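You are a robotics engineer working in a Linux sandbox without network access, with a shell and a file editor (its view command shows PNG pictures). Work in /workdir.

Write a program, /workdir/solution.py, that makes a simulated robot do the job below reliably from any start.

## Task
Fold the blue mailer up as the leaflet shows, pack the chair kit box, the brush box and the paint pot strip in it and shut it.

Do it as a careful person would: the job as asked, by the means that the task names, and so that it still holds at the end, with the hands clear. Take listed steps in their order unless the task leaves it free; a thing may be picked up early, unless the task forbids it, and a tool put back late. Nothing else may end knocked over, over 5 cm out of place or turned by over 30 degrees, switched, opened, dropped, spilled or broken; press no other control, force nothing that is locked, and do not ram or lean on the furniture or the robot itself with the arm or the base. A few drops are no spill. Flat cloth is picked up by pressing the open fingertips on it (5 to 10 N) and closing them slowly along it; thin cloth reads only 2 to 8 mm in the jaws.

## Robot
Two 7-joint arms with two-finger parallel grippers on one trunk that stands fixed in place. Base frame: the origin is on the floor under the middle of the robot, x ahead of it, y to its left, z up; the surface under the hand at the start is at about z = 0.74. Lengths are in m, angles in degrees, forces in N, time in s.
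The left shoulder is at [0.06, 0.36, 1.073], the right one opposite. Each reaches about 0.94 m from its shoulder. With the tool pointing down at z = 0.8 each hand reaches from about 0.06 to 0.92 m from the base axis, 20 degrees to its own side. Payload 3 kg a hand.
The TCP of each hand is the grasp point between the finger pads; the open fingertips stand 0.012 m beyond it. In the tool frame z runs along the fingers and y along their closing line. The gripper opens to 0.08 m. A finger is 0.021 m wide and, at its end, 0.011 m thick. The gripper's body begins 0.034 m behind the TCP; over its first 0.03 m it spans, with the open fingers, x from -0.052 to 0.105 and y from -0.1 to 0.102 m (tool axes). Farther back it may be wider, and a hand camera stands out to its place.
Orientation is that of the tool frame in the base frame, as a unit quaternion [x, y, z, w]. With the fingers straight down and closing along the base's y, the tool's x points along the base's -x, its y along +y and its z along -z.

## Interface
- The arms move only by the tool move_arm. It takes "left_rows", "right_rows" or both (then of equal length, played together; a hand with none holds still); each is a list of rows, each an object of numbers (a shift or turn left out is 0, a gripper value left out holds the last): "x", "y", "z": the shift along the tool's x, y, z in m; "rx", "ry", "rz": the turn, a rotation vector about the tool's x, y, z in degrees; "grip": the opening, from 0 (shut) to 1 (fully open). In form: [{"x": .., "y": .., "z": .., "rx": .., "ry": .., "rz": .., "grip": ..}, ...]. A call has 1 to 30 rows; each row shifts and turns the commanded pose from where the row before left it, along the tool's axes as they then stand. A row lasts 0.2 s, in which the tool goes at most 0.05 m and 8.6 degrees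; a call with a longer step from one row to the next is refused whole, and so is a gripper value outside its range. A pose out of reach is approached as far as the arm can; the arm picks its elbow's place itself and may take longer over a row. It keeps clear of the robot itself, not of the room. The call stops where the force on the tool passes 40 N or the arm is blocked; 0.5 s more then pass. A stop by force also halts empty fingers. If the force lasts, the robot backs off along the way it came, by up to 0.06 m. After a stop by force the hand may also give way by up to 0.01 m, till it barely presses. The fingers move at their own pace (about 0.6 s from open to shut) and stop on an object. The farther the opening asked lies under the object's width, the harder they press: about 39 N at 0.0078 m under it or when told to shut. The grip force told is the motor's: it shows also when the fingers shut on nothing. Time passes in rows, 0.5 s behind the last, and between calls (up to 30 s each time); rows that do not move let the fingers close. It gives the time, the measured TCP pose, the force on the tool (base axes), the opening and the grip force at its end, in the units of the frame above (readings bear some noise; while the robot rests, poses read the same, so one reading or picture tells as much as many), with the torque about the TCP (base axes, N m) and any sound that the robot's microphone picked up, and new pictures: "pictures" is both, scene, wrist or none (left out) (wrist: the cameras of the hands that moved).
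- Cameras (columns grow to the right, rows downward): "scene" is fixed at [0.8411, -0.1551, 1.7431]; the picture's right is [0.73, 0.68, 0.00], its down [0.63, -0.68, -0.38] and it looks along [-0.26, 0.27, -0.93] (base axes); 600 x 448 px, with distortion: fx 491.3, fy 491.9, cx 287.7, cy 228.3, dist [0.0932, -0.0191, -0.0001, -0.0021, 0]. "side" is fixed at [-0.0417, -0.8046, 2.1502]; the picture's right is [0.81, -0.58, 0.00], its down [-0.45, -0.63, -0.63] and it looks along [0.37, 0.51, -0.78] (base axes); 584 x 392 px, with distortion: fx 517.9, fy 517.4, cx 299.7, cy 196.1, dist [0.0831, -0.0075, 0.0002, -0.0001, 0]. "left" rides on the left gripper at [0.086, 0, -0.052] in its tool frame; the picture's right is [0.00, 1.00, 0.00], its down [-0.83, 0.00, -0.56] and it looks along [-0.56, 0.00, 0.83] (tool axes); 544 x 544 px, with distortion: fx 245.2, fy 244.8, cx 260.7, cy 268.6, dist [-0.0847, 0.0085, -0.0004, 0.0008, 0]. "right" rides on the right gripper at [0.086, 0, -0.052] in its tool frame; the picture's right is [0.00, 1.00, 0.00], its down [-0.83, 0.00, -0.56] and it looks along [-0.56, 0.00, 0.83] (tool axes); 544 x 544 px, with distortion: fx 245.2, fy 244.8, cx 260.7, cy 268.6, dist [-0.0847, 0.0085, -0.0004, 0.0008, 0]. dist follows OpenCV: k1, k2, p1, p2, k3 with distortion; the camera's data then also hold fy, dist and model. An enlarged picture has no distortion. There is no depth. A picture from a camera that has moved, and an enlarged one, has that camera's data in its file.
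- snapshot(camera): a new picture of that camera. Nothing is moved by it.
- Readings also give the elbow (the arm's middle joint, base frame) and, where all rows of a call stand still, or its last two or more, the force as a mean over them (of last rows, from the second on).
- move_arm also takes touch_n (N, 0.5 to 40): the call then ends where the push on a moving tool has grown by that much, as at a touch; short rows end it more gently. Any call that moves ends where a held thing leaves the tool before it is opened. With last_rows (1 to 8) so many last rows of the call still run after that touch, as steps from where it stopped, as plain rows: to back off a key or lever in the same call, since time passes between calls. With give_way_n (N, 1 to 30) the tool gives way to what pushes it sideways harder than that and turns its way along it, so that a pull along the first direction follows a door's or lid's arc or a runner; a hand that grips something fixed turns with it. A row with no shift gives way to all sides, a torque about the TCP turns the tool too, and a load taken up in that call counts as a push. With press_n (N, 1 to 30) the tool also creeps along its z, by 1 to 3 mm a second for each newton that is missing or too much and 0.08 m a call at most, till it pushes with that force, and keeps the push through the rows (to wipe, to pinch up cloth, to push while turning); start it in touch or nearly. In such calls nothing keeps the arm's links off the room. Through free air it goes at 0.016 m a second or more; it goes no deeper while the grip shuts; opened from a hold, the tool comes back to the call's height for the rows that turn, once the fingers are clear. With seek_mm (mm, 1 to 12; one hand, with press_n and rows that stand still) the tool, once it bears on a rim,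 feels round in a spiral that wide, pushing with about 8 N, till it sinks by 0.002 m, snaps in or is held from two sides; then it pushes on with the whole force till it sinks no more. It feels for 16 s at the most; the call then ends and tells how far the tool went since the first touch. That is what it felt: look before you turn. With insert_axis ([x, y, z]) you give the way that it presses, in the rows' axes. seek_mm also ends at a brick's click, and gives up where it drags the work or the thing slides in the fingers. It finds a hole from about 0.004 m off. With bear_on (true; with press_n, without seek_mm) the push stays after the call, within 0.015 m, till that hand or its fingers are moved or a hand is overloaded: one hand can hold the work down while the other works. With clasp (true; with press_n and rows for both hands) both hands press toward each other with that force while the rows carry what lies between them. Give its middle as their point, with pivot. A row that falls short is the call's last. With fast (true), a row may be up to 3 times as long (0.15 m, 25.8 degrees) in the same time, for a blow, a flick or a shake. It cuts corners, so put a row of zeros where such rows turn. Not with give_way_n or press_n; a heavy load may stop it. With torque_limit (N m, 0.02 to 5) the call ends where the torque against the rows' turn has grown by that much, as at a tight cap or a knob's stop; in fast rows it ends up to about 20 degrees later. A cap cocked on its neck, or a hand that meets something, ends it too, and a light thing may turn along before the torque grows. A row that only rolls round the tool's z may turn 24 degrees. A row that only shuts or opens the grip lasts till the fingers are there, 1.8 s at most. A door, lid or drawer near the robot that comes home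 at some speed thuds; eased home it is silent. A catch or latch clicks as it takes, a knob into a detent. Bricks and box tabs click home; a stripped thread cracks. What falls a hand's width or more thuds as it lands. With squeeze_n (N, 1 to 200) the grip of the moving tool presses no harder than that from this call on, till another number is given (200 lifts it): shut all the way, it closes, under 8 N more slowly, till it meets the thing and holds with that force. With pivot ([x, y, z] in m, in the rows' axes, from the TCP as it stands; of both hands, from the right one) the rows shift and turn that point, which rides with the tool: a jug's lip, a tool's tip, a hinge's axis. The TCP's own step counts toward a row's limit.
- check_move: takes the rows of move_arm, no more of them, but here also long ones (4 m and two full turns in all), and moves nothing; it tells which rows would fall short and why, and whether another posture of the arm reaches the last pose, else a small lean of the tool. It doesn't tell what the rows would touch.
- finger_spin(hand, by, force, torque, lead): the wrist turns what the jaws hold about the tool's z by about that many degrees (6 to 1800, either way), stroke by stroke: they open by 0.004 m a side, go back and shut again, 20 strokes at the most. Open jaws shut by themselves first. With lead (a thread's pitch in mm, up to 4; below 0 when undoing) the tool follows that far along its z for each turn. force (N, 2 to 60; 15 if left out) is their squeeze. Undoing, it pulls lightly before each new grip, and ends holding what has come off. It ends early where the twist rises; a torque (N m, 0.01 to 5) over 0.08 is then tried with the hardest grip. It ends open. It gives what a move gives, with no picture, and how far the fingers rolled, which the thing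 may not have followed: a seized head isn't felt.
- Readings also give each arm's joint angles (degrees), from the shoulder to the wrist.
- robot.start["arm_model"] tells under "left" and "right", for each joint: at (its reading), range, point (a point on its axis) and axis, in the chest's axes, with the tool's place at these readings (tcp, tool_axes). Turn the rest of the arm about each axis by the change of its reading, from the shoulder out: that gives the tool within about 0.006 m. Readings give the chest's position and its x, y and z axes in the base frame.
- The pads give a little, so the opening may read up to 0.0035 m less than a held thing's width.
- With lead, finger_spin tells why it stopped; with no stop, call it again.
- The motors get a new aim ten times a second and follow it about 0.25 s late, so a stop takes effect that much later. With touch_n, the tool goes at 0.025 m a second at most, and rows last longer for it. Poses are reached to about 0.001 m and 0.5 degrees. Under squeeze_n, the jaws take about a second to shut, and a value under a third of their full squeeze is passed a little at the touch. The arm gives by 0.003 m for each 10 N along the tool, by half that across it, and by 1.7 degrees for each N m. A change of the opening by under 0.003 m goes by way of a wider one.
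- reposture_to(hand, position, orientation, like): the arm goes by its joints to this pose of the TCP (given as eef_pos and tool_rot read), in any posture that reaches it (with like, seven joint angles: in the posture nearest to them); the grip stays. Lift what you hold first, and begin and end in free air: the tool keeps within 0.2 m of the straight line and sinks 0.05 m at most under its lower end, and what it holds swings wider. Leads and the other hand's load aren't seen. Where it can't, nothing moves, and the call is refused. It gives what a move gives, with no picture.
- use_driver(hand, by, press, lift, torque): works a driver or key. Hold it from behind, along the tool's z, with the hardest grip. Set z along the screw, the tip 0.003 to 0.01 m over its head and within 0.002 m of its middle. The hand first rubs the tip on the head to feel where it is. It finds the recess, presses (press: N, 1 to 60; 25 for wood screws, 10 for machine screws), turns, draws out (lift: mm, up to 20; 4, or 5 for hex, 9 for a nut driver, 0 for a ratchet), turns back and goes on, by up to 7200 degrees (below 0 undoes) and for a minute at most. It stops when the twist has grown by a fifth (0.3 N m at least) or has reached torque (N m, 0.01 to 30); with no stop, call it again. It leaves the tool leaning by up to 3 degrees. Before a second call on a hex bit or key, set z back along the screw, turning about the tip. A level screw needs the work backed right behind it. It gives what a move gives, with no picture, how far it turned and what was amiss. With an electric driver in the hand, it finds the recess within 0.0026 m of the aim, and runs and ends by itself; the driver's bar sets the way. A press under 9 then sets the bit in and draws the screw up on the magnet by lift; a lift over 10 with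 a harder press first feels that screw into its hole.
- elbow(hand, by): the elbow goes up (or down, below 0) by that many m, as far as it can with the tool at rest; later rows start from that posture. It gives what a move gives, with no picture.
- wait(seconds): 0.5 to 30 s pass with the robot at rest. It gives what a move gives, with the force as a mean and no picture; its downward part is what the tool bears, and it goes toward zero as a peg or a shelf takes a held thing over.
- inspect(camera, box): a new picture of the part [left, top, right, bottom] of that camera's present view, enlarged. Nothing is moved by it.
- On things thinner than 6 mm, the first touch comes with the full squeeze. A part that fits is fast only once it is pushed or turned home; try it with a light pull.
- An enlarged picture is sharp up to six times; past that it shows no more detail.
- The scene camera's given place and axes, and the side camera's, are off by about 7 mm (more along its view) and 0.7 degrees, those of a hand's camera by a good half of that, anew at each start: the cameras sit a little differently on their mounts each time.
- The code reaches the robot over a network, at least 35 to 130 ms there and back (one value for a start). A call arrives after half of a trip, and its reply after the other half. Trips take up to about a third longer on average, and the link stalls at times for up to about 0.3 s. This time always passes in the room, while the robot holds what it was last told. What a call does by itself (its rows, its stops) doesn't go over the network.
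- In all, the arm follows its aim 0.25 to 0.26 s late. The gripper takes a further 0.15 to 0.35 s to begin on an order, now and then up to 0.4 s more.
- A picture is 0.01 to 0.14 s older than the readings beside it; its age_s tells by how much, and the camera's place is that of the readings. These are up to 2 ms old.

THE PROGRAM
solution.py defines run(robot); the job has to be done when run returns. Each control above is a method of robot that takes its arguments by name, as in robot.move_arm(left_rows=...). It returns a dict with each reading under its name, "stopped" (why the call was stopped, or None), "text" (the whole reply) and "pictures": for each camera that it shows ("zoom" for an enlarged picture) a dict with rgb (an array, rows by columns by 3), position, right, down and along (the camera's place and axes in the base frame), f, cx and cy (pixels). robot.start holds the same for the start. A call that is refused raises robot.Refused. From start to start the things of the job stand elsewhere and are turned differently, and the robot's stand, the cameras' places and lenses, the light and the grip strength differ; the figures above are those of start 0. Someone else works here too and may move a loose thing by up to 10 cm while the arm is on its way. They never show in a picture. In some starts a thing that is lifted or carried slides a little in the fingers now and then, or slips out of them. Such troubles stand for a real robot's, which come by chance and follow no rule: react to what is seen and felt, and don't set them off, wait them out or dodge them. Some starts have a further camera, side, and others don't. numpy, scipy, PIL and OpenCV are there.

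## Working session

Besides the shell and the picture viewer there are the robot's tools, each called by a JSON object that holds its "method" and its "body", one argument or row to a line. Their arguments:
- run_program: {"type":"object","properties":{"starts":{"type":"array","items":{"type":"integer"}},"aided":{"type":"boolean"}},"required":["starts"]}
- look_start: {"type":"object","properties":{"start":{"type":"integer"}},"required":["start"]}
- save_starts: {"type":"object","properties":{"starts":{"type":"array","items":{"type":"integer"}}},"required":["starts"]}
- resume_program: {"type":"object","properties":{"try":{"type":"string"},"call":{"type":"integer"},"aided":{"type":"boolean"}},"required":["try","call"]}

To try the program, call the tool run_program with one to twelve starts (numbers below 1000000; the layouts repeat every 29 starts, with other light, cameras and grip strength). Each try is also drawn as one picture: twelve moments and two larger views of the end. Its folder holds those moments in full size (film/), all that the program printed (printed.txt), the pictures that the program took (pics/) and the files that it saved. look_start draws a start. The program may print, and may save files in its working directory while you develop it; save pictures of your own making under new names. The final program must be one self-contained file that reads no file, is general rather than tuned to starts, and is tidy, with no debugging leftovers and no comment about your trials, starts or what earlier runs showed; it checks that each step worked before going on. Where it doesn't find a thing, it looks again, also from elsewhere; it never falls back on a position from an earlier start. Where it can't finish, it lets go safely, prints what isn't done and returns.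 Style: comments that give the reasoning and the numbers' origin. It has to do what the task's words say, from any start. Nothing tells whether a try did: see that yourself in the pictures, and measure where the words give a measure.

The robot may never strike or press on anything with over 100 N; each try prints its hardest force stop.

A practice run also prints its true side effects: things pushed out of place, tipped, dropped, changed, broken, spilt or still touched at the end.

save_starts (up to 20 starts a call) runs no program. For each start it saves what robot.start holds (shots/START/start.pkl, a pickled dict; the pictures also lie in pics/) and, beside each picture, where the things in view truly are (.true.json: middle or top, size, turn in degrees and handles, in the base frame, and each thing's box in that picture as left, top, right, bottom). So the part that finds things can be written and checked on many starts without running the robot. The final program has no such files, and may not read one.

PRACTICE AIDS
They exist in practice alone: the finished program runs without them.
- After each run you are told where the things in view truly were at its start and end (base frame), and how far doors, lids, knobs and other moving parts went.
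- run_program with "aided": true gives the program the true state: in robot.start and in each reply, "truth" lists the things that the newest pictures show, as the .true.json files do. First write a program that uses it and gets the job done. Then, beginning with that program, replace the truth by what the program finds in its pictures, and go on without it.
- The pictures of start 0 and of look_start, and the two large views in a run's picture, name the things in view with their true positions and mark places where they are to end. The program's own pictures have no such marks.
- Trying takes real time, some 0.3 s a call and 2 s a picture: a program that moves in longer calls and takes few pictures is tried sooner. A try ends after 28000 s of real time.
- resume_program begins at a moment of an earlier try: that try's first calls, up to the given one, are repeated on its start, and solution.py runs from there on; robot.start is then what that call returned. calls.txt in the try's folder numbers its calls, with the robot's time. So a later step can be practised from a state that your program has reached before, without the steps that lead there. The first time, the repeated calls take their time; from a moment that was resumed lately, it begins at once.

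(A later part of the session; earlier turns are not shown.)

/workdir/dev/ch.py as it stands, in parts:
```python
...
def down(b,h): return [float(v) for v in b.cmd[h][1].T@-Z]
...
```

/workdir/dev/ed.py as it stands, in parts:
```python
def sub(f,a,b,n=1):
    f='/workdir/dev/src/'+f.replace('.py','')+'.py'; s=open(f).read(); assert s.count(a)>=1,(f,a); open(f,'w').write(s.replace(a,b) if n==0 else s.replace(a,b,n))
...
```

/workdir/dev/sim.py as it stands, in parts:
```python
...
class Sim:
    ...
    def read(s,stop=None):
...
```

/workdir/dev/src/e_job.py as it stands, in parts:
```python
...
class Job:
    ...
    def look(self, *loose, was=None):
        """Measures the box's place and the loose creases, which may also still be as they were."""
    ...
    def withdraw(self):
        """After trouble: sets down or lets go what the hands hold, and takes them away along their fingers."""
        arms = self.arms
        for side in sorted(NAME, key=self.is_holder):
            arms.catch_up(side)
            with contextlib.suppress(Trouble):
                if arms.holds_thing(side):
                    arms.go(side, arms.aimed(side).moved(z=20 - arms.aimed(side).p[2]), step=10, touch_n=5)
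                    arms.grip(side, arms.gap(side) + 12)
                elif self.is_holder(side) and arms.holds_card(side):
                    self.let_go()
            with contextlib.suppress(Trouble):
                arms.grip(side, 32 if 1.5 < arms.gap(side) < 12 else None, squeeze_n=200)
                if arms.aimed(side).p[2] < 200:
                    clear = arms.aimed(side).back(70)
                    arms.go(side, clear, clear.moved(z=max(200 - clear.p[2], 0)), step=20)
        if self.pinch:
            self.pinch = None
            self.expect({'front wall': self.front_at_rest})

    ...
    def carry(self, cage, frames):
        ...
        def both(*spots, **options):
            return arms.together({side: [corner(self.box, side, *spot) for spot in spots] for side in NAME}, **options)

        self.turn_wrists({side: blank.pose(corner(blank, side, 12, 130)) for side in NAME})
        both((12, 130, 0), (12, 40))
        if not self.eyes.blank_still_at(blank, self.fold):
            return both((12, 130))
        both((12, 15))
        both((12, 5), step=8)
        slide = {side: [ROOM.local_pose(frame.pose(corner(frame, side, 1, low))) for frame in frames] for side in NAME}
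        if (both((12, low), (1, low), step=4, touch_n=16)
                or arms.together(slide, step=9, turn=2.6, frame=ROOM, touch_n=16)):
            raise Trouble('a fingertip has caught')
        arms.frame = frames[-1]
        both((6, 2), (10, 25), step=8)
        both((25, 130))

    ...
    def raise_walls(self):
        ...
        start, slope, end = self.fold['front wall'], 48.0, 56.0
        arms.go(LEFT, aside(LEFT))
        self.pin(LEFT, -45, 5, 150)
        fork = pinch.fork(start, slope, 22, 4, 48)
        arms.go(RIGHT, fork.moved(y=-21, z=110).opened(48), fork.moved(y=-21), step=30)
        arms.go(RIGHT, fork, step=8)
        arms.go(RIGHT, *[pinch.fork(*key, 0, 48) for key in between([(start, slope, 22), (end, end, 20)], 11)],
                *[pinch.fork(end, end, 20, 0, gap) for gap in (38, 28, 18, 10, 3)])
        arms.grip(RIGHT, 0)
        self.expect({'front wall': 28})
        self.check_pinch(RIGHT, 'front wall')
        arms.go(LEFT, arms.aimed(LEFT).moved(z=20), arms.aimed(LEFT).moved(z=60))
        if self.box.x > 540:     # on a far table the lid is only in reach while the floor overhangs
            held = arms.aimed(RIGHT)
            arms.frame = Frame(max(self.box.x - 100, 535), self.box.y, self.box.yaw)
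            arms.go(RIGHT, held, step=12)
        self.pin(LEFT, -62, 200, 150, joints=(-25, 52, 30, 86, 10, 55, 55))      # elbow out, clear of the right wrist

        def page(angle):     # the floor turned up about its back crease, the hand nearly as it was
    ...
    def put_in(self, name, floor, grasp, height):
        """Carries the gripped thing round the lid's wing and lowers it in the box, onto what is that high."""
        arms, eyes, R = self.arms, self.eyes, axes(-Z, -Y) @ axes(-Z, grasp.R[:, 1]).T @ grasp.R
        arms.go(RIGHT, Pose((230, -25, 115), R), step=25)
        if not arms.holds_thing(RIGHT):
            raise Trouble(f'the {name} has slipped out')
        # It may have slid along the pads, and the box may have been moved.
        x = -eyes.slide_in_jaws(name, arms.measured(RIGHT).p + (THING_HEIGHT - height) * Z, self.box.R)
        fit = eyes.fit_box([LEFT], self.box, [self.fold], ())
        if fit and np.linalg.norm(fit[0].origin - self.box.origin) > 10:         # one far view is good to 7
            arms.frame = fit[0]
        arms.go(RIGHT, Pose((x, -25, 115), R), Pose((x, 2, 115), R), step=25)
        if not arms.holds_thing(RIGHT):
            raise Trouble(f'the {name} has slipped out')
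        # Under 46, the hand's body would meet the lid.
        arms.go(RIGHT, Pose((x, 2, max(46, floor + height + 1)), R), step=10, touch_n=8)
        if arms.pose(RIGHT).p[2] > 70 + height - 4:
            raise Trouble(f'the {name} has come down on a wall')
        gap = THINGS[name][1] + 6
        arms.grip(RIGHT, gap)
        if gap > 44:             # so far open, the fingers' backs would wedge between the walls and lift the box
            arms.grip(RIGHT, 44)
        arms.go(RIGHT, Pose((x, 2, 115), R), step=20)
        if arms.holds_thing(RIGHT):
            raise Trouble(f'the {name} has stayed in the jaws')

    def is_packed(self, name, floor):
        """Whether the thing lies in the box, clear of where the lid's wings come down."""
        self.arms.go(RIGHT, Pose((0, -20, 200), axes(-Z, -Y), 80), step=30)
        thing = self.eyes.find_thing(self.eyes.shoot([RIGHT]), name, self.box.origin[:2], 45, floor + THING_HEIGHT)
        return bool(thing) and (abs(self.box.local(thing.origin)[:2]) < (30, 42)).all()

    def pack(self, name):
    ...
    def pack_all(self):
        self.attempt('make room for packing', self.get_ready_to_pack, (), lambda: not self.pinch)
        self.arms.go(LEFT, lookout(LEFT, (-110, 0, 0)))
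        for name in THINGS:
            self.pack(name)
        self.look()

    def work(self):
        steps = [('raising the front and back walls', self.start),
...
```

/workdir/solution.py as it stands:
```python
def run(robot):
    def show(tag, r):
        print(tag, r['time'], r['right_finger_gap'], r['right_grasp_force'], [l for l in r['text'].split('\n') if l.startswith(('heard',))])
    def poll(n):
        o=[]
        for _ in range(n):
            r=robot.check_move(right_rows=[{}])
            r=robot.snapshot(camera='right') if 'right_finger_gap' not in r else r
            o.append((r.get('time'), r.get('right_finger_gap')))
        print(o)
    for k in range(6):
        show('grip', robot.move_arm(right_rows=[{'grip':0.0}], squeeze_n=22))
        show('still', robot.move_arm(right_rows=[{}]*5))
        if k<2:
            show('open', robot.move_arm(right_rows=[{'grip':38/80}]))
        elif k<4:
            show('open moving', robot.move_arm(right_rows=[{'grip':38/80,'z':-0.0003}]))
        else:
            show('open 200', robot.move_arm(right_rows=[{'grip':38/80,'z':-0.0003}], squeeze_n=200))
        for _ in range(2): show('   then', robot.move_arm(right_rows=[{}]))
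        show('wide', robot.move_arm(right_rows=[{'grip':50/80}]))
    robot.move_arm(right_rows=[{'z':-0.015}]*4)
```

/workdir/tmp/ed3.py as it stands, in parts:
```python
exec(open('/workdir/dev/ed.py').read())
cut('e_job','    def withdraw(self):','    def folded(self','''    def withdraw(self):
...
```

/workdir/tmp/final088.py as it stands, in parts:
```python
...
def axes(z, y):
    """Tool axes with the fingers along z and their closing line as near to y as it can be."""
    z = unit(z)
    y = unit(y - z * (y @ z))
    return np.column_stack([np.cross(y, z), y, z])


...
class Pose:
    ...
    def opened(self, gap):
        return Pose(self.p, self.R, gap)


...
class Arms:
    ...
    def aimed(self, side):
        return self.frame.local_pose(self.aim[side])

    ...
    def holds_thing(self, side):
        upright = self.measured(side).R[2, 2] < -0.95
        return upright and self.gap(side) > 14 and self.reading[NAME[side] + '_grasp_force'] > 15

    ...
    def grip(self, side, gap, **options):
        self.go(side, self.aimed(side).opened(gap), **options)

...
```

```bash
cd /workdir; python3 - <<'E'
exec(open('/workdir/dev/ed.py').read())
sub('a_base',"""self.reading[NAME[side] + '_grasp_force'] > 15""","""self.reading[NAME[side] + '_grasp_force'] > 8""")
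sub('e_job',"""                arms.grip(side, 32 if 1.5 < arms.gap(side) < 12 else None, squeeze_n=200)
""","""                if not arms.holds_thing(side):
                    arms.grip(side, 32 if 1.5 < arms.gap(side) < 12 else None, squeeze_n=200)
""")
sub('e_job',"""        arms.grip(RIGHT, 0)
        if abs(arms.gap(RIGHT) - width + 2) > 5:
""","""        arms.go(RIGHT, *[arms.aimed(RIGHT).opened(0)] * 3, squeeze_n=20)        # the full 40 N can crush a carton
        if abs(arms.gap(RIGHT) - width + 2) > 5:
""")
sub('e_job',"""        arms, eyes, R = self.arms, self.eyes, axes(-Z, -Y) @""","""        arms, eyes, R = self.arms, self.eyes, axes(-Z, -Y) @""")
sub('e_job','''        """Whether the thing lies in the box, clear of where the lid's wings come down."""
''','')
sub('e_job',"""            self.pack(name)
        self.look()
""","""            self.pack(name)
        self.arms.grip(RIGHT, 80, squeeze_n=200)
        self.look()
""")
sub('e_job',"""(both((12, low), (1, low), step=4, touch_n=16)""","""(both((12, low), (1, low), step=2, touch_n=10)""")
E
sed -n '/def crease_lid/,/def pin_side/p' dev/src/e_job.py
```

```text
    def crease_lid(self):
        """With the tuck flap for a handle, folds the back wall far in, the lid back and the tuck in.

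        The lid then hangs back, out of the hands' way, and its weight no longer opens the back wall.
        """
        self.hold(RIGHT)
        self.take_tuck(LEFT)
        back, lid, tuck = self.lid_angles()
        # Wall and lid are one straight strut.  It kinks the right way if it is pushed together while the
        # wall is still near its rest and the tuck is bent backward: to 22 over level, if the wrist goes so far.
        slope = max(22, back + lid + tuck - (self.arms.spare_roll(LEFT) - 2.5) / 1.15)
        kinked = (back + 19, -33, slope + 14 - back, 0)
        keys = [(back + 2, 0, slope - 2 - back, 2), kinked] if lid > -20 else [kinked]
        self.swing(LEFT, (back, lid, tuck, 0), *keys, count=6)
        self.swing(LEFT, kinked, (99, -50, -10, 0), count=8)
        self.swing(LEFT, (99, -50, -10, 0), (138, -100, 40, 0), count=14)
        self.swing(LEFT, (138, -100, 40, 0), (112, -95, 88, 0), (70, -45, 48, 0))
        self.check_pinch(LEFT, 'tuck flap')
        self.drop_tuck(LEFT)
        self.expect({'back wall': 62, 'lid': -47, 'tuck flap': 42})

    def overfold_front(self):
        """Presses the front wall down to over 150, from where it springs back to nearly upright.

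        A side wall only locks over a front wall that stands at 81 or more.
        """
        arms, R = self.arms, across(RIGHT, 12)
        arms.go(LEFT, aside(LEFT))
        self.pin(LEFT, -140, -10, 180)
        self.let_go()

        def on_wall(angle):
            c, s = cs(angle)
            y, z = -HALF_DEPTH - 54 * c - HALF_CARD * s, HALF_CARD + 54 * s - HALF_CARD * c
            return tip((42, y, z), R, x=-FINGER_HALF)

        c, s = cs(min(self.fold['front wall'], 48))
        under = tip((42, -HALF_DEPTH - FRONT_HEIGHT * c - 30, FRONT_HEIGHT * s - 13), R)
        arms.go(RIGHT, under.moved(z=75).opened(0), under)
        arms.go(RIGHT, on_wall(90), *map(on_wall, np.linspace(97, 138, 7)), step=10)
        way, crease = unit((0, 0.3, -0.95)), resting((42, -HALF_DEPTH - FINGER_HALF, HALF_CARD), R)
        arms.press(RIGHT, 8, 16, way=way)
        for _ in range(7):
            arms.press(RIGHT, 25, way=way, rows=3)
            _, y, z = arms.pose(RIGHT).p - crease.p
            if np.degrees(np.arctan2(z, y)) < 28:        # the fingertips' lower edge, as seen from the crease
                break
        arms.go(RIGHT, *map(on_wall, np.linspace(135, 90, 7)), tip((42, -85, 50), R), tip((42, -85, 110), R), step=15)
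        arms.go(RIGHT, lookout(RIGHT))
        self.lift_off(LEFT)
        self.front_at_rest = 86.0
        self.expect({'front wall': 86, **{ear(side, FRONT): -14 for side in NAME}})      # the table bent these back

    # ---------------------------------------------------------------------------- side walls

    def fold_ear(self, side, end):
        """One finger of the open jaws sweeps the ear round to 171; it springs back to about 85."""
        wall = self.fold[END[end] + ' wall']
        yields = wall < 75       # a back wall that no side holds yet gives way to the push
        # Through the ear, the finger first drags such a wall upright and later pushes it back.
        turns = (0, 15, 70, 110, 171) if yields else (90, 171)
        walls = (wall, 80, 84, 68, wall - 16) if yields else (wall + 2, wall)
        R, gap = across(side, 20, 10 if end == BACK and not yields else 0), 44

        def finger(x, y, z):
            return tip((side * x, end * y, z), R, y=side * (gap + FINGER_THICK) / 2)

        def on_ear(angle):       # 33 from the ear's crease and 28 up the wall
            (c, s), (C, S) = cs(angle), cs(np.interp(angle, turns, walls))
            up, inward = np.interp(angle, (50, 95), (57, 28)), 33 * s - HALF_CARD * c
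            normal = unit((s, c * S))
            off = normal * (abs(normal) @ (FINGER_THICK / 2, FINGER_HALF))
            # An ear that leans over the finger bears on it with its top edge, and would wedge under
            # the flare of the shank; so until the ear is upright the fingertip keeps near that edge.
            z = HALF_CARD + np.interp(angle, (70, 100), (57 - 16 / S, 28)) * S + inward * C
            return finger(EAR_CREASE + 33 * c + HALF_CARD * s + off[0], HALF_DEPTH + up * C - inward * S + off[1],
                          max(np.interp(angle, (110, 140), (37, 28 if yields else 37)), z))

        arms, y = self.arms, HALF_DEPTH + 64 * cs(walls[0])[0] + (38 if end == FRONT else 26)
        arms.go(side, finger(165, y, 130).opened(gap), finger(165, y, 42))
        arms.go(side, finger(120, y, 42), on_ear(0), step=12)
        arms.go(side, *map(on_ear, np.linspace(10, 171, 17)), *map(on_ear, np.arange(156, 60, -15)),
                on_ear(66).moved(z=55), step=25)
        self.expect({ear(side, end): 85})

    def fold_ears(self, side):
        self.hold(-side)
        self.make_room([area(side, 90, 230, -110, 150)])
        for end in (BACK, FRONT):
            if not self.folded(70, ear(side, end)):
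                self.fold_ear(side, end)
        self.arms.go(side, self.arms.aimed(side).moved(x=side * 40, z=80))

    def raise_side(self, side):
        """Tips the box up so that a finger gets under the side wall, and creases the wall upright."""
        rigid = self.folded(60, part(-side, 'inner wall'))       # the front wall is locked to the floor
        self.hold(-side)
        self.make_room([area(side, 90, 305 + 25 * rigid, -90, 40)])
        arms, pinch, R = self.arms, self.pinch, leaning(outward(side), 50)
        tilt = 26.0 if rigid else 30.0

        def finger(x, y, z):
            return tip((side * x, y, z), R, x=FINGER_HALF)

        def under(angle, tilt, radius=108.0):
            c, s = cs(angle)
            y, z = tipped(np.interp(angle, (30, 70), (-27, -1)), radius * s, tilt)
            return finger(HALF_WIDTH + radius * c, y - 11, z)

        def holder(tilt):
            return pinch.pose(90 + rigid * tilt, *tipped(-HALF_DEPTH, 1.0, tilt))

        entry = finger(202, tipped(-27, 0, tilt)[0] - 11, 19)
        arms.go(side, aside(side), entry.back(100).moved(z=30).opened(0), entry.back(60))
        arms.go(-side, *map(holder, np.linspace(0, tilt, 8)))
        arms.go(side, entry.back(36).moved(z=-12 * rigid), entry,        # dipping under the wall's end
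                under(0, tilt, 112), *[under(a, tilt) for a in np.linspace(5, 30, 6)], step=12)
        keys = between([(30, tilt), (55, 0)], 8)
        arms.together({side: [under(*key) for key in keys], -side: [holder(t) for _, t in keys]})
        self.bear_down()
        arms.go(side, *[under(a, 0, 104) for a in np.linspace(61, 97, 7)])
        arms.go(side, finger(60, -12, 94), finger(50, -12, 80), step=8)      # on over the top, creasing that too
        arms.go(side, *[finger(x, -12, z) for x, z in ((70, 105), (130, 112), (190, 110), (210, 150))], step=20)
        arms.go(side, aside(side))
        self.expect(dict(zip(side_wall(side), (45, 38, 10))))

    def roll_in(self, side):
        """Straddles the raised wall with the open jaws, and rolls its upper half down inside."""
        def rolling(keys, count):        # the jaws would flutter at steps of under 3
            return [straddle(side, x, z, lean, 4 * round(gap / 4)) for x, z, lean, gap in between(keys, count)]

        # The inner finger sticks to the card, so it first swings on an arc about the wall's foot.  The outer
        # one keeps low: it lifts a wall whose upper half is already curled out of the inner one's way.
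        arc = [(237, 40, 40, 80), (204, 44, 40, 80), (172, 47, 45, 80), (142, 47, 45, 80), (118, 43, 45, 80),
               (90, 52, 45, 56), (90, 38, 40, 52), (90, 33, 40, 40)]
        down = [arc[-1], (90, 34, 27, 36), (90, 35, 15, 36), (90.5, 34, 4, 36), (91, 29, 0, 32)]
        self.arms.go(side, straddle(side, 245, 130, 40, 80), straddle(side, *arc[0]), *rolling(arc[:5], 4))
        self.arms.go(side, *rolling(arc[4:], 6))
        self.let_go()        # with the upper half past level the jaws hold the box, and the wrists would meet
        self.arms.go(side, *rolling(down, 4))

    def press_home(self, side):
        """Eased off by 4, the jaws bring the tab over its slot; loosely shut, they let the palm push it home."""
        arms = self.arms
        arms.press(side, 6, 15)
        z = arms.pose(side).p[2] - FINGER_END + 4
        shut = straddle(side, 90.2, z, 0, 9.6).opened(0)
        for gap in (27, 21, 15, 10):
            arms.go(side, *[straddle(side, 90.2, z, 0, gap)] * 3)
        arms.go(side, shut, shut, shut)
        arms.go(side, shut, shut, shut, squeeze_n=5)
        arms.press(side, 6, 15, 28)
        arms.grip(side, 28, squeeze_n=200)
        arms.press(side, 6, 28)      # without the jaws' friction the wall top comes down level

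    def roll_side(self, side):
        arms = self.arms
        arms.heard = ''
        try:
            self.roll_in(side)
            self.press_home(side)
        finally:     # a wall that has not locked springs against the jaws, and the box would come up with them
            arms.go(side, *[arms.pose(side).back(5).opened(80)] * 4, squeeze_n=200)
        arms.go(side, straddle(side, 130, 110, 0, 80), straddle(side, 155, 170, 0, 80))
        self.expect({name: 90 for name in (*side_wall(side), ear(side, FRONT), ear(side, BACK))})
        self.expect({'back wall': max(self.fold['back wall'], 84)})

    def lock_first_side(self, side):
        """The wall top only comes down over upright ears, so the other hand holds the back wall up."""
        self.hold(-side)
        self.room_for_tuck(-side, area(side, 90, 240, -50, 30))
        self.let_go()
        self.look('back wall', 'lid', 'tuck flap')
        self.take_tuck(-side)
        back, lid, tuck = self.lid_angles()
        # Folded to 80, the tuck's spring keeps the free floor panel down on the table; yet it slides a little.
        self.swing(-side, (back, lid, max(tuck, 60 - back - lid), 0), (back + 4, lid, 80, 0), (97, -35, 80, 0))
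        self.expect({'back wall': 90, 'lid': -30, 'tuck flap': 82})
        self.arms.go(side, lookout(side))
        for _ in range(3):
            fit = self.eyes.fit_box([side], self.box, [self.fold], ('back wall', 'lid', 'tuck flap'))
            if not fit:
                raise Trouble('the held box is not to be seen')
            self.arms.frame = fit[0]
            if fit[1]['back wall'] > 86:
                break
            self.arms.go(-side, tuck_pose(-side, 97, -35, 80), step=8)
        self.roll_side(side)
        self.swing(-side, (97, -35, 80, 0), (86, -42, 45, 0))
        self.drop_tuck(-side)
        self.expect({'back wall': 88, 'lid': -49, 'tuck flap': 46})

    def lock_second_side(self, side):
        self.hold(-side)
        self.make_room([area(side, 90, 240, -40, 30)])
        self.roll_side(side)

    def build_side(self, side, lock):
        ears, wall = (ear(side, BACK), ear(side, FRONT)), side_wall(side)
        self.attempt(f'fold the {NAME[side]} ears in', lambda: self.fold_ears(side), ('back wall', *ears),
                     lambda: self.folded(70, *ears))
        self.attempt(f'raise the {NAME[side]} wall', lambda: self.raise_side(side), wall,
                     lambda: self.folded(30, wall[0]))
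        try:
            self.attempt(f'lock the {NAME[side]} wall', lambda: lock(side), ('back wall', 'lid', *wall),
                         lambda: self.folded(80, wall[0]) and 'click' in self.arms.heard)
        except Trouble:          # a wall that stays upright by itself is locked, even if no click was heard
            if not self.folded(80, wall[0]):
                raise
        self.expect({name: 90 for name in wall})

    # --------------------------------------------------------------------------------- the lid

    def fold_wing(self, side):
        """Pinches the wing round to 66, then pushes it flat on the lid; it springs back to about 94."""
        self.hold(-side)
        self.make_room([area(side, 90, 220, 50, 200, high=True)])
        arms, (back, lid, _) = self.arms, self.lid_angles()
        slope = max(back + lid + 8, 30)

        def at(slope, out, off, turn, gap, finger=False):
            normal = np.cross(X, (0, *cs(slope)))
            c, s = cs(turn)
            closing = side * normal * c - X * s
            R = axes(np.cross(-Y, closing), closing)
            p = (side * (WING_CREASE + out), *on_lid(back + 3, slope - back - 3, 57, off))
            return tip(p, R, y=-side * gap / 2, gap=gap) if finger else Pose(p, R, gap)

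        def pinching(angle, turn, gap):
            return at(slope, *(50 * np.array(cs(angle))), turn, gap)

        def pushing(slope, out, off, share):     # the lid gives way under the push, to 22 below level
            return at(slope - (slope + 22) * share, out, off, 66, 24, finger=True)

        push = [(19, 41, 0), (4, 44, 0), (-10, 43, 0.05), (-23, 39, 0.18), (-35, 33, 0.36), (-46, 25, 0.55),
                (-54, 16, 0.75), (-57, 6, 1)]
        arms.go(side, at(slope, 110, 70, 60, 70), at(slope, 85, 25, 38, 70), pinching(0, 38, 70), step=30)
        arms.go(side, *[pinching(*key) for key in between([(0, 38, 70), (38, 38, 8)], 10)],
                *[pinching(a, a, 8) for a in np.linspace(44, 66, 5)])
        arms.go(side, *[pushing(slope, *key) for key in push[:3]], step=5)
        arms.go(side, *[pushing(slope, *key) for key in push[3:]], step=8, turn=4)
        arms.go(side, *[pushing(slope - 8, *key) for key in push[-2:0:-1]], step=12)
        arms.go(side, *[pushing(slope, *key, 0) for key in ((10, 50), (20, 85), (90, 110))], step=20)
        self.expect({part(side, 'lid wing'): 94, 'lid': -63})

    def pin_side(self, side):
```

```bash
cd /workdir; cat dev/final; dev/final | grep -v unused; awk 'length>120' solution.py; wc -l solution.py; mkdir -p dev/v/092; cp dev/src/*.py solution.py dev/v/092/
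diff tmp/final088.py solution.py
```

```text
#!/bin/bash
# builds the tidy single file
cd /workdir/dev/src; python3 - <<'P'
import re
parts=[open(f+'.py').read().strip('\n') for f in 'a_base b_card c_vision c_eyes d_plan e_job'.split()]
s='\n\n\n'.join(parts)+'\n'
s=re.sub(r'\n{4,}','\n\n\n',s)
s=re.sub(r'([^\n])\n\n(# -{8,})',r'\1\n\n\n\2',s)
open('/workdir/solution.py','w').write(s)
P
python3 /workdir/dev/lint.py /workdir/solution.py 1; python3 -m py_compile /workdir/solution.py; wc /workdir/solution.py
 1837 11907 96527 /workdir/solution.py
1837 solution.py
176c176
<         return upright and self.gap(side) > 14 and self.reading[NAME[side] + '_grasp_force'] > 15
---
>         return upright and self.gap(side) > 14 and self.reading[NAME[side] + '_grasp_force'] > 8
751a752,766
>     def slide_in_jaws(self, name, middle, R):
>         """How far the held thing's top is from that middle along x of these axes, which points toward the camera.
> 
>         Only its near end counts: the far one is seen so flat that an error in height would pass for one in length.
>         """
>         view, = self.shoot([RIGHT])
>         xs, slides = np.arange(10.0, 95.0), np.arange(-25.0, 26.0)
>         score = -0.1 * abs(slides)       # in doubt it has not slid
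>         for colour, place, length, width, depth in PATCHES[name]:
>             spots = np.array([[(x, y * width, -depth) for y in np.linspace(-0.4, 0.4, 9)] for x in xs])
>             shown = sample(view.coloured(colour, self.white[RIGHT], 0), view.project(middle + spots @ R.T)).mean(1)
>             inside = abs(xs - np.add.outer((place, -place), slides)[..., None]) < length / 2     # either way round
>             score = score + inside @ (shown - shown.mean())
>         return slides[score.max(0).argmax()]
> 
1074c1089,1090
<                 arms.grip(side, 32 if 1.5 < arms.gap(side) < 12 else None, squeeze_n=200)
---
>                 if not arms.holds_thing(side):
>                     arms.grip(side, 32 if 1.5 < arms.gap(side) < 12 else None, squeeze_n=200)
1141c1157
<         if (both((12, low), (1, low), step=4, touch_n=16)
---
>         if (both((12, low), (1, low), step=2, touch_n=10)
1712c1728
<         arms.grip(RIGHT, 0)
---
>         arms.go(RIGHT, *[arms.aimed(RIGHT).opened(0)] * 3, squeeze_n=20)        # the full 40 N can crush a carton
1725,1728c1741
<         hand, yaws = arms.measured(RIGHT).p, (self.box.yaw, self.box.yaw + 180)
<         score, *held, _ = eyes.match_thing(eyes.shoot([RIGHT]), name, hand[:2], 24,
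<                                            hand[2] - TABLE - height + THING_HEIGHT, yaws, 1.0)
<         x = (hand[:2] - held) @ self.box.R[:2, 0] if score > 0.12 else 0.0       # the fingers hide half of it
---
>         x = -eyes.slide_in_jaws(name, arms.measured(RIGHT).p + (THING_HEIGHT - height) * Z, self.box.R)
1748d1760
<         """Whether the thing lies in the box, clear of where the lid's wings come down."""
1802a1815
>         self.arms.grip(RIGHT, 80, squeeze_n=200)
```

{"method": "run_program", "body": {
  "starts": [86,87,88,89,90,91,92,93,95,96,98,99]
}}

```text
start 86: the program ran to its end; ended at 715 s after 367 calls; force stops 0; side effects: none; picture: runs/092_start86/film.png
truly, at the start (base frame, m): blue mailer middle [0.635, 0.223, 0.741], turned -73.0 degrees; chair kit box middle [0.584, -0.111, 0.76], turned -128.0 degrees; blue mailer inside top [0.639, 0.224, 0.743], turned -73.0 degrees; brush box middle [0.651, -0.163, 0.76], turned -128.0 degrees; paint pot strip middle [0.71, -0.209, 0.76], turned -128.0 degrees; packing board middle [0.651, -0.163, 0.746], turned -128.0 degrees; blue mailer left front ear middle [0.523, 0.301, 0.741], turned to -0.0 degrees (shut 90.0, open 0.0); blue mailer front wall middle [0.554, 0.197, 0.741], turned to 0.0 degrees (shut 90.0, open 0.0); blue mailer left outer wall middle [0.599, 0.339, 0.741], turned to -0.0 degrees (shut 90.0, open 0.0); blue mailer left wall top middle [0.588, 0.374, 0.741], turned to -0.0 degrees (shut 90.0, open 0.0); blue mailer left inner wall middle [0.577, 0.409, 0.741], turned to -0.0 degrees (shut 90.0, open 0.0); blue mailer right front ear middle [0.587, 0.095, 0.741], turned to -0.0 degrees (shut 90.0, open 0.0); blue mailer left back ear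 middle [0.683, 0.35, 0.741], turned to 0.0 degrees (shut 90.0, open 0.0); blue mailer right inner wall middle [0.693, 0.037, 0.741], turned to -0.0 degrees (shut 90.0, open 0.0); blue mailer back wall middle [0.716, 0.248, 0.741], turned to -0.0 degrees (shut 90.0, open 0.0); blue mailer right outer wall middle [0.671, 0.106, 0.741], turned to -0.0 degrees (shut 90.0, open 0.0)
truly, at the end (base frame, m): blue mailer middle [0.53, 0.149, 0.741], turned -89.0 degrees; chair kit box middle [0.533, 0.15, 0.751], turned -90.0 degrees; blue mailer inside top [0.534, 0.149, 0.743], turned -89.0 degrees; brush box middle [0.532, 0.149, 0.767], turned -89.0 degrees; paint pot strip middle [0.532, 0.149, 0.783], turned -89.0 degrees; blue mailer left wall top middle [0.529, 0.234, 0.808], turned to 92.0 degrees (shut 90.0, open 0.0); blue mailer right wall top middle [0.531, 0.063, 0.808], turned to 94.2 degrees (shut 90.0, open 0.0); blue mailer left lid wing middle [0.535, 0.224, 0.783], turned to 94.2 degrees (shut 90.0, open 0.0); blue mailer right lid wing middle [0.537, 0.073, 0.783], turned to 92.7 degrees (shut 90.0, open 0.0); blue mailer left front ear middle [0.498, 0.234, 0.775], turned to 89.4 degrees (shut 90.0, open 0.0); blue mailer right front ear middle [0.499, 0.063, 0.775], turned to 89.4 degrees (shut 90.0, open 0.0); blue mailer left outer wall middle [0.529, 0.237, 0.775], turned to 89.6 degrees (shut 90.0, open 0.0); blue mailer right outer wall middle [0.531, 0.06, 0.775], turned to 89.6 degrees (shut 90.0, open 0.0); blue mailer left inner wall middle [0.529, 0.23, 0.776], turned to 87.4 degrees (shut 90.0, open 0.0); blue mailer right inner wall middle [0.531, 0.067, 0.775], turned to 85.2 degrees (shut 90.0, open 0.0); blue mailer lid middle [0.535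, 0.149, 0.807], turned to 94.0 degrees (shut 90.0, open 0.0)
truly, parts that move: blue mailer left front ear turns from 90 (shut) to 0 (open) degrees: -0 at the start, -35.9 to 90.6 on the way, 89.4 at the end; blue mailer front wall turns from 90 (shut) to 0 (open) degrees: 0 at the start, -14.3 to 151.6 on the way, 84.8 at the end; blue mailer left outer wall turns from 90 (shut) to 0 (open) degrees: -0 at the start, -0.1 to 90.4 on the way, 89.6 at the end; blue mailer left wall top turns from 90 (shut) to 0 (open) degrees: -0 at the start, -12.9 to 94.4 on the way, 92 at the end; blue mailer left inner wall turns from 90 (shut) to 0 (open) degrees: -0 at the start, -30.3 to 101.6 on the way, 87.4 at the end; blue mailer right front ear turns from 90 (shut) to 0 (open) degrees: -0 at the start, -35.9 to 90.9 on the way, 89.4 at the end; blue mailer left back ear turns from 90 (shut) to 0 (open) degrees: 0 at the start, -0.9 to 90.5 on the way, 89.4 at the end; blue mailer right inner wall turns from 90 (shut) to 0 (open) degrees: -0 at the start, -0 to 109.9 on the way, 85.2 at the end
The mailer is folded, packed and shut.

start 87: the program ran to its end; ended at 873 s after 452 calls; force stops 0; side effects: none; picture: runs/092_start87/film.png
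truly, at the start (base frame, m): blue mailer middle [0.581, 0.227, 0.741], turned -117.0 degrees; chair kit box middle [0.658, -0.268, 0.76], turned -43.0 degrees; blue mailer inside top [0.585, 0.225, 0.743], turned -117.0 degrees; brush box middle [0.716, -0.206, 0.76], turned -43.0 degrees; paint pot strip middle [0.767, -0.151, 0.76], turned -43.0 degrees; blue mailer left front ear middle [0.555, 0.36, 0.741], turned to -0.0 degrees (shut 90.0, open 0.0); blue mailer left outer wall middle [0.636, 0.336, 0.741], turned to -0.0 degrees (shut 90.0, open 0.0); blue mailer front wall middle [0.506, 0.265, 0.741], turned to 0.0 degrees (shut 90.0, open 0.0); blue mailer left wall top middle [0.653, 0.369, 0.741], turned to -0.0 degrees (shut 90.0, open 0.0); blue mailer left back ear middle [0.704, 0.285, 0.741], turned to 0.0 degrees (shut 90.0, open 0.0); blue mailer left inner wall middle [0.669, 0.401, 0.741], turned to -0.0 degrees (shut 90.0, open 0.0); blue mailer back wall middle [0.657, 0.189, 0.741], turned to -0.0 degrees (shut 90.0, open 0.0); blue mailer right front ear middle [0.458, 0.168, 0.741], turned to -0.0 degrees (shut 90.0, open 0.0); blue mailer right outer wall middle [0.527, 0.118, 0.741], turned to -0.0 degrees (shut 90.0, open 0.0); blue mailer left lid wing middle [0.777, 0.242, 0.741], turned to 0.0 degrees (shut 90.0, open 0.0); blue mailer lid middle [0.732, 0.151, 0.741], turned to -0.0 degrees (shut 90.0, open 0.0)
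truly, at the end (base frame, m): blue mailer middle [0.525, 0.124, 0.741], turned -89.0 degrees; chair kit box middle [0.529, 0.126, 0.751], turned 91.0 degrees; brush box middle [0.525, 0.126, 0.767], turned 91.0 degrees; paint pot strip middle [0.529, 0.126, 0.783], turned 90.0 degrees; blue mailer right wall top middle [0.526, 0.038, 0.808], turned to 94.4 degrees (shut 90.0, open 0.0); blue mailer left wall top middle [0.524, 0.209, 0.808], turned to 91.7 degrees (shut 90.0, open 0.0); blue mailer right lid wing middle [0.534, 0.048, 0.783], turned to 92.5 degrees (shut 90.0, open 0.0); blue mailer left lid wing middle [0.532, 0.199, 0.783], turned to 94.1 degrees (shut 90.0, open 0.0); blue mailer right outer wall middle [0.527, 0.035, 0.775], turned to 89.6 degrees (shut 90.0, open 0.0); blue mailer right inner wall middle [0.526, 0.042, 0.775], turned to 84.9 degrees (shut 90.0, open 0.0); blue mailer left outer wall middle [0.524, 0.212, 0.775], turned to 89.6 degrees (shut 90.0, open 0.0); blue mailer lid middle [0.532, 0.124, 0.807], turned to 95.6 degrees (shut 90.0, open 0.0); blue mailer left inner wall middle [0.524, 0.205, 0.776], turned to 87.7 degrees (shut 90.0, open 0.0); blue mailer left front ear middle [0.495, 0.208, 0.774], turned to 89.4 degrees (shut 90.0, open 0.0); blue mailer left back ear middle [0.555, 0.209, 0.775], turned to 89.4 degrees (shut 90.0, open 0.0); blue mailer tuck flap middle [0.48, 0.123, 0.777], turned to 83.4 degrees (shut 90.0, open 0.0)
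truly, parts that move: blue mailer left front ear turns from 90 (shut) to 0 (open) degrees: -0 at the start, -31.9 to 90 on the way, 89.4 at the end; blue mailer left outer wall turns from 90 (shut) to 0 (open) degrees: -0 at the start, -0.1 to 90.4 on the way, 89.6 at the end; blue mailer front wall turns from 90 (shut) to 0 (open) degrees: 0 at the start, -14.2 to 150.5 on the way, 89.4 at the end; blue mailer left wall top turns from 90 (shut) to 0 (open) degrees: -0 at the start, -0 to 94.6 on the way, 91.7 at the end; blue mailer left back ear turns from 90 (shut) to 0 (open) degrees: 0 at the start, 0 to 92 on the way, 89.4 at the end; blue mailer left inner wall turns from 90 (shut) to 0 (open) degrees: -0 at the start, -0 to 113.2 on the way, 87.7 at the end; blue mailer back wall turns from 90 (shut) to 0 (open) degrees: -0 at the start, -0 to 133.5 on the way, 85.3 at the end; blue mailer right front ear turns from 90 (shut) to 0 (open) degrees: -0 at the start, -31.9 to 92.6 on the way, 89.4 at the end
Packing: the paint pot strip has slipped out.
The mailer is folded, packed and shut.

start 88: the program ran to its end; ended at 726 s after 365 calls; force stops 0; side effects: none; picture: runs/092_start88/film.png
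truly, at the start (base frame, m): blue mailer middle [0.521, 0.128, 0.741], turned -21.0 degrees; chair kit box middle [0.447, -0.168, 0.76], turned -99.0 degrees; blue mailer inside top [0.522, 0.131, 0.743], turned -21.0 degrees; brush box middle [0.531, -0.181, 0.76], turned -99.0 degrees; paint pot strip middle [0.605, -0.193, 0.76], turned -99.0 degrees; blue mailer back wall middle [0.551, 0.207, 0.741], turned to -0.0 degrees (shut 90.0, open 0.0); blue mailer lid middle [0.581, 0.285, 0.741], turned to -0.0 degrees (shut 90.0, open 0.0); blue mailer left back ear middle [0.45, 0.244, 0.741], turned to 0.0 degrees (shut 90.0, open 0.0); blue mailer left lid wing middle [0.486, 0.321, 0.741], turned to 0.0 degrees (shut 90.0, open 0.0); blue mailer right back ear middle [0.651, 0.167, 0.741], turned to 0.0 degrees (shut 90.0, open 0.0); blue mailer left outer wall middle [0.407, 0.171, 0.741], turned to -0.0 degrees (shut 90.0, open 0.0); blue mailer right lid wing middle [0.676, 0.248, 0.741], turned to 0.0 degrees (shut 90.0, open 0.0); blue mailer tuck flap middle [0.61, 0.359, 0.741], turned to -0.0 degrees (shut 90.0, open 0.0); blue mailer left wall top middle [0.372, 0.185, 0.741], turned to -0.0 degrees (shut 90.0, open 0.0); blue mailer right outer wall middle [0.634, 0.084, 0.741], turned to -0.0 degrees (shut 90.0, open 0.0); blue mailer front wall middle [0.49, 0.049, 0.741], turned to 0.0 degrees (shut 90.0, open 0.0)
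truly, at the end (base frame, m): blue mailer middle [0.541, 0.13, 0.741], turned -88.0 degrees; chair kit box middle [0.543, 0.13, 0.751], turned -88.0 degrees; blue mailer inside top [0.545, 0.13, 0.743], turned -88.0 degrees; brush box middle [0.541, 0.13, 0.767], turned -88.0 degrees; paint pot strip middle [0.542, 0.13, 0.783], turned -88.0 degrees; blue mailer right wall top middle [0.544, 0.045, 0.808], turned to 94.1 degrees (shut 90.0, open 0.0); blue mailer left wall top middle [0.538, 0.215, 0.808], turned to 92.8 degrees (shut 90.0, open 0.0); blue mailer right lid wing middle [0.551, 0.055, 0.783], turned to 92.6 degrees (shut 90.0, open 0.0); blue mailer left lid wing middle [0.546, 0.206, 0.783], turned to 94.2 degrees (shut 90.0, open 0.0); blue mailer right outer wall middle [0.544, 0.042, 0.775], turned to 89.6 degrees (shut 90.0, open 0.0); blue mailer left outer wall middle [0.538, 0.219, 0.775], turned to 89.6 degrees (shut 90.0, open 0.0); blue mailer right front ear middle [0.514, 0.044, 0.774], turned to 89.4 degrees (shut 90.0, open 0.0); blue mailer left front ear middle [0.508, 0.214, 0.774], turned to 89.4 degrees (shut 90.0, open 0.0); blue mailer right inner wall middle [0.544, 0.049, 0.775], turned to 85.2 degrees (shut 90.0, open 0.0); blue mailer left inner wall middle [0.538, 0.211, 0.776], turned to 86.6 degrees (shut 90.0, open 0.0); blue mailer lid middle [0.548, 0.13, 0.807], turned to 96.0 degrees (shut 90.0, open 0.0)
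truly, parts that move: blue mailer back wall turns from 90 (shut) to 0 (open) degrees: -0 at the start, -0 to 135.1 on the way, 85.3 at the end; blue mailer lid turns from 90 (shut) to 0 (open) degrees: -0 at the start, -119.6 to 96 on the way, 96 at the end; blue mailer left back ear turns from 90 (shut) to 0 (open) degrees: 0 at the start, -0.8 to 90.7 on the way, 89.4 at the end; blue mailer left lid wing turns from 90 (shut) to 0 (open) degrees: 0 at the start, -6.9 to 172 on the way, 94.2 at the end; blue mailer right back ear turns from 90 (shut) to 0 (open) degrees: 0 at the start, -0.8 to 90.9 on the way, 89.6 at the end; blue mailer left outer wall turns from 90 (shut) to 0 (open) degrees: -0 at the start, -0.1 to 90.4 on the way, 89.6 at the end; blue mailer right lid wing turns from 90 (shut) to 0 (open) degrees: 0 at the start, -0.2 to 172 on the way, 92.6 at the end; blue mailer tuck flap turns from 90 (shut) to 0 (open) degrees: -0 at the start, -23.7 to 103.3 on the way, 83 at the end
The mailer is folded, packed and shut.

start 89: the program ran to its end; ended at 729 s after 363 calls; force stops 0; side effects: none; picture: runs/092_start89/film.png
truly, at the start (base frame, m): blue mailer middle [0.526, 0.245, 0.741], turned -48.0 degrees; chair kit box middle [0.726, -0.283, 0.76], turned 55.0 degrees; blue mailer inside top [0.529, 0.248, 0.743], turned -48.0 degrees; brush box middle [0.657, -0.234, 0.76], turned 55.0 degrees; paint pot strip middle [0.595, -0.191, 0.76], turned 55.0 degrees; blue mailer front wall middle [0.464, 0.188, 0.741], turned to 0.0 degrees (shut 90.0, open 0.0); blue mailer back wall middle [0.589, 0.303, 0.741], turned to -0.0 degrees (shut 90.0, open 0.0); blue mailer right outer wall middle [0.609, 0.155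, 0.741], turned to -0.0 degrees (shut 90.0, open 0.0); blue mailer right front ear middle [0.537, 0.11, 0.741], turned to -0.0 degrees (shut 90.0, open 0.0); blue mailer left front ear middle [0.392, 0.268, 0.741], turned to -0.0 degrees (shut 90.0, open 0.0); blue mailer left outer wall middle [0.444, 0.335, 0.741], turned to -0.0 degrees (shut 90.0, open 0.0); blue mailer right back ear middle [0.661, 0.222, 0.741], turned to 0.0 degrees (shut 90.0, open 0.0); blue mailer right wall top middle [0.634, 0.128, 0.741], turned to -0.0 degrees (shut 90.0, open 0.0); blue mailer left back ear middle [0.515, 0.381, 0.741], turned to 0.0 degrees (shut 90.0, open 0.0); blue mailer left wall top middle [0.419, 0.363, 0.741], turned to -0.0 degrees (shut 90.0, open 0.0); blue mailer right inner wall middle [0.658, 0.102, 0.741], turned to -0.0 degrees (shut 90.0, open 0.0)
truly, at the end (base frame, m): blue mailer middle [0.535, 0.111, 0.741], turned -90.0 degrees; chair kit box middle [0.538, 0.114, 0.751], turned 90.0 degrees; brush box middle [0.54, 0.113, 0.767], turned 91.0 degrees; paint pot strip middle [0.539, 0.113, 0.783], turned 90.0 degrees; blue mailer right wall top middle [0.535, 0.026, 0.808], turned to 94.4 degrees (shut 90.0, open 0.0); blue mailer left wall top middle [0.535, 0.196, 0.808], turned to 92.7 degrees (shut 90.0, open 0.0); blue mailer right lid wing middle [0.538, 0.035, 0.783], turned to 92.9 degrees (shut 90.0, open 0.0); blue mailer left lid wing middle [0.538, 0.186, 0.783], turned to 94.5 degrees (shut 90.0, open 0.0); blue mailer right front ear middle [0.503, 0.026, 0.775], turned to 89.4 degrees (shut 90.0, open 0.0); blue mailer right outer wall middle [0.535, 0.022, 0.775], turned to 89.6 degrees (shut 90.0, open 0.0); blue mailer right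 inner wall middle [0.535, 0.029, 0.775], turned to 84.9 degrees (shut 90.0, open 0.0); blue mailer left front ear middle [0.503, 0.196, 0.775], turned to 89.4 degrees (shut 90.0, open 0.0); blue mailer lid middle [0.537, 0.111, 0.808], turned to 91.7 degrees (shut 90.0, open 0.0); blue mailer left outer wall middle [0.535, 0.199, 0.775], turned to 89.6 degrees (shut 90.0, open 0.0); blue mailer left inner wall middle [0.535, 0.192, 0.776], turned to 86.7 degrees (shut 90.0, open 0.0); blue mailer right back ear middle [0.564, 0.026, 0.774], turned to 89.4 degrees (shut 90.0, open 0.0)
truly, parts that move: blue mailer front wall turns from 90 (shut) to 0 (open) degrees: 0 at the start, -12.3 to 150.9 on the way, 84.9 at the end; blue mailer back wall turns from 90 (shut) to 0 (open) degrees: -0 at the start, -0 to 134.5 on the way, 89.4 at the end; blue mailer right outer wall turns from 90 (shut) to 0 (open) degrees: -0 at the start, -0.1 to 90.4 on the way, 89.6 at the end; blue mailer right front ear turns from 90 (shut) to 0 (open) degrees: -0 at the start, -33.5 to 90.4 on the way, 89.4 at the end; blue mailer left front ear turns from 90 (shut) to 0 (open) degrees: -0 at the start, -33.5 to 90 on the way, 89.4 at the end; blue mailer left outer wall turns from 90 (shut) to 0 (open) degrees: -0 at the start, -0.1 to 90.4 on the way, 89.6 at the end; blue mailer right back ear turns from 90 (shut) to 0 (open) degrees: 0 at the start, -0.3 to 91 on the way, 89.4 at the end; blue mailer right wall top turns from 90 (shut) to 0 (open) degrees: -0 at the start, -0 to 98.4 on the way, 94.4 at the end
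The mailer is folded, packed and shut.

start 90: the program ran to its end; ended at 685 s after 344 calls; force stops 0; side effects: none; picture: runs/092_start90/film.png
truly, at the start (base frame, m): blue mailer middle [0.542, 0.123, 0.741], turned -75.0 degrees; chair kit box middle [0.766, -0.268, 0.76], turned 94.0 degrees; blue mailer inside top [0.546, 0.124, 0.743], turned -75.0 degrees; brush box middle [0.681, -0.275, 0.76], turned 94.0 degrees; paint pot strip middle [0.606, -0.281, 0.76], turned 94.0 degrees; blue mailer back wall middle [0.625, 0.145, 0.741], turned to -0.0 degrees (shut 90.0, open 0.0); blue mailer right back ear middle [0.651, 0.04, 0.741], turned to 0.0 degrees (shut 90.0, open 0.0); blue mailer right outer wall middle [0.574, 0.005, 0.741], turned to -0.0 degrees (shut 90.0, open 0.0); blue mailer lid middle [0.705, 0.166, 0.741], turned to -0.0 degrees (shut 90.0, open 0.0); blue mailer right lid wing middle [0.731, 0.068, 0.741], turned to 0.0 degrees (shut 90.0, open 0.0); blue mailer front wall middle [0.461, 0.101, 0.741], turned to -0.0 degrees (shut 90.0, open 0.0); blue mailer left back ear middle [0.595, 0.248, 0.741], turned to 0.0 degrees (shut 90.0, open 0.0); blue mailer right wall top middle [0.583, -0.031, 0.741], turned to -0.0 degrees (shut 90.0, open 0.0); blue mailer right front ear middle [0.489, -0.003, 0.741], turned to -0.0 degrees (shut 90.0, open 0.0); blue mailer left outer wall middle [0.511, 0.241, 0.741], turned to -0.0 degrees (shut 90.0, open 0.0); blue mailer left lid wing middle [0.679, 0.264, 0.741], turned to 0.0 degrees (shut 90.0, open 0.0)
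truly, at the end (base frame, m): blue mailer middle [0.548, 0.125, 0.741], turned -85.0 degrees; chair kit box middle [0.55, 0.126, 0.751], turned 94.0 degrees; blue mailer inside top [0.552, 0.125, 0.743], turned -85.0 degrees; brush box middle [0.551, 0.126, 0.767], turned 95.0 degrees; paint pot strip middle [0.55, 0.125, 0.783], turned 95.0 degrees; blue mailer left wall top middle [0.541, 0.21, 0.808], turned to 92.8 degrees (shut 90.0, open 0.0); blue mailer right wall top middle [0.555, 0.04, 0.808], turned to 93.9 degrees (shut 90.0, open 0.0); blue mailer left lid wing middle [0.547, 0.201, 0.783], turned to 93.6 degrees (shut 90.0, open 0.0); blue mailer right lid wing middle [0.559, 0.05, 0.783], turned to 92.4 degrees (shut 90.0, open 0.0); blue mailer left front ear middle [0.509, 0.207, 0.775], turned to 89.4 degrees (shut 90.0, open 0.0); blue mailer left outer wall middle [0.541, 0.213, 0.775], turned to 89.6 degrees (shut 90.0, open 0.0); blue mailer left inner wall middle [0.541, 0.206, 0.776], turned to 86.6 degrees (shut 90.0, open 0.0); blue mailer right front ear middle [0.523, 0.038, 0.775], turned to 89.4 degrees (shut 90.0, open 0.0); blue mailer right outer wall middle [0.555, 0.037, 0.775], turned to 89.6 degrees (shut 90.0, open 0.0); blue mailer lid middle [0.552, 0.125, 0.807], turned to 93.1 degrees (shut 90.0, open 0.0); blue mailer right inner wall middle [0.555, 0.044, 0.775], turned to 85.4 degrees (shut 90.0, open 0.0)
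truly, parts that move: blue mailer back wall turns from 90 (shut) to 0 (open) degrees: -0 at the start, -0 to 135 on the way, 88.1 at the end; blue mailer right back ear turns from 90 (shut) to 0 (open) degrees: 0 at the start, -0.7 to 90.8 on the way, 89.4 at the end; blue mailer right outer wall turns from 90 (shut) to 0 (open) degrees: -0 at the start, -0 to 90.4 on the way, 89.6 at the end; blue mailer lid turns from 90 (shut) to 0 (open) degrees: -0 at the start, -120.5 to 93.1 on the way, 93.1 at the end; blue mailer right lid wing turns from 90 (shut) to 0 (open) degrees: 0 at the start, -0.3 to 172 on the way, 92.4 at the end; blue mailer front wall turns from 90 (shut) to 0 (open) degrees: -0 at the start, -15.7 to 151.3 on the way, 84.8 at the end; blue mailer left back ear turns from 90 (shut) to 0 (open) degrees: 0 at the start, -0.7 to 90.6 on the way, 89.4 at the end; blue mailer right wall top turns from 90 (shut) to 0 (open) degrees: -0 at the start, -12.1 to 97.1 on the way, 93.9 at the end
The mailer is folded, packed and shut.

start 91: the program ran to its end; ended at 749 s after 387 calls; force stops 0; side effects: none; picture: runs/092_start91/film.png
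truly, at the start (base frame, m): blue mailer middle [0.549, 0.13, 0.741], turned -97.0 degrees; chair kit box middle [0.743, -0.136, 0.76], turned 155.0 degrees; blue mailer inside top [0.553, 0.13, 0.743], turned -97.0 degrees; brush box middle [0.706, -0.213, 0.76], turned 155.0 degrees; paint pot strip middle [0.674, -0.28, 0.76], turned 155.0 degrees; blue mailer left back ear middle [0.645, 0.227, 0.741], turned to 0.0 degrees (shut 90.0, open 0.0); blue mailer left outer wall middle [0.564, 0.251, 0.741], turned to -0.0 degrees (shut 90.0, open 0.0); blue mailer left wall top middle [0.569, 0.288, 0.741], turned to -0.0 degrees (shut 90.0, open 0.0); blue mailer left inner wall middle [0.574, 0.324, 0.741], turned to -0.0 degrees (shut 90.0, open 0.0); blue mailer left lid wing middle [0.729, 0.21, 0.741], turned to 0.0 degrees (shut 90.0, open 0.0); blue mailer back wall middle [0.634, 0.12, 0.741], turned to -0.0 degrees (shut 90.0, open 0.0); blue mailer left front ear middle [0.48, 0.248, 0.741], turned to -0.0 degrees (shut 90.0, open 0.0); blue mailer right inner wall middle [0.525, -0.063, 0.741], turned to -0.0 degrees (shut 90.0, open 0.0); blue mailer lid middle [0.716, 0.109, 0.741], turned to -0.0 degrees (shut 90.0, open 0.0); packing board middle [0.706, -0.213, 0.746], turned 155.0 degrees; blue mailer front wall middle [0.465, 0.141, 0.741], turned to 0.0 degrees (shut 90.0, open 0.0)
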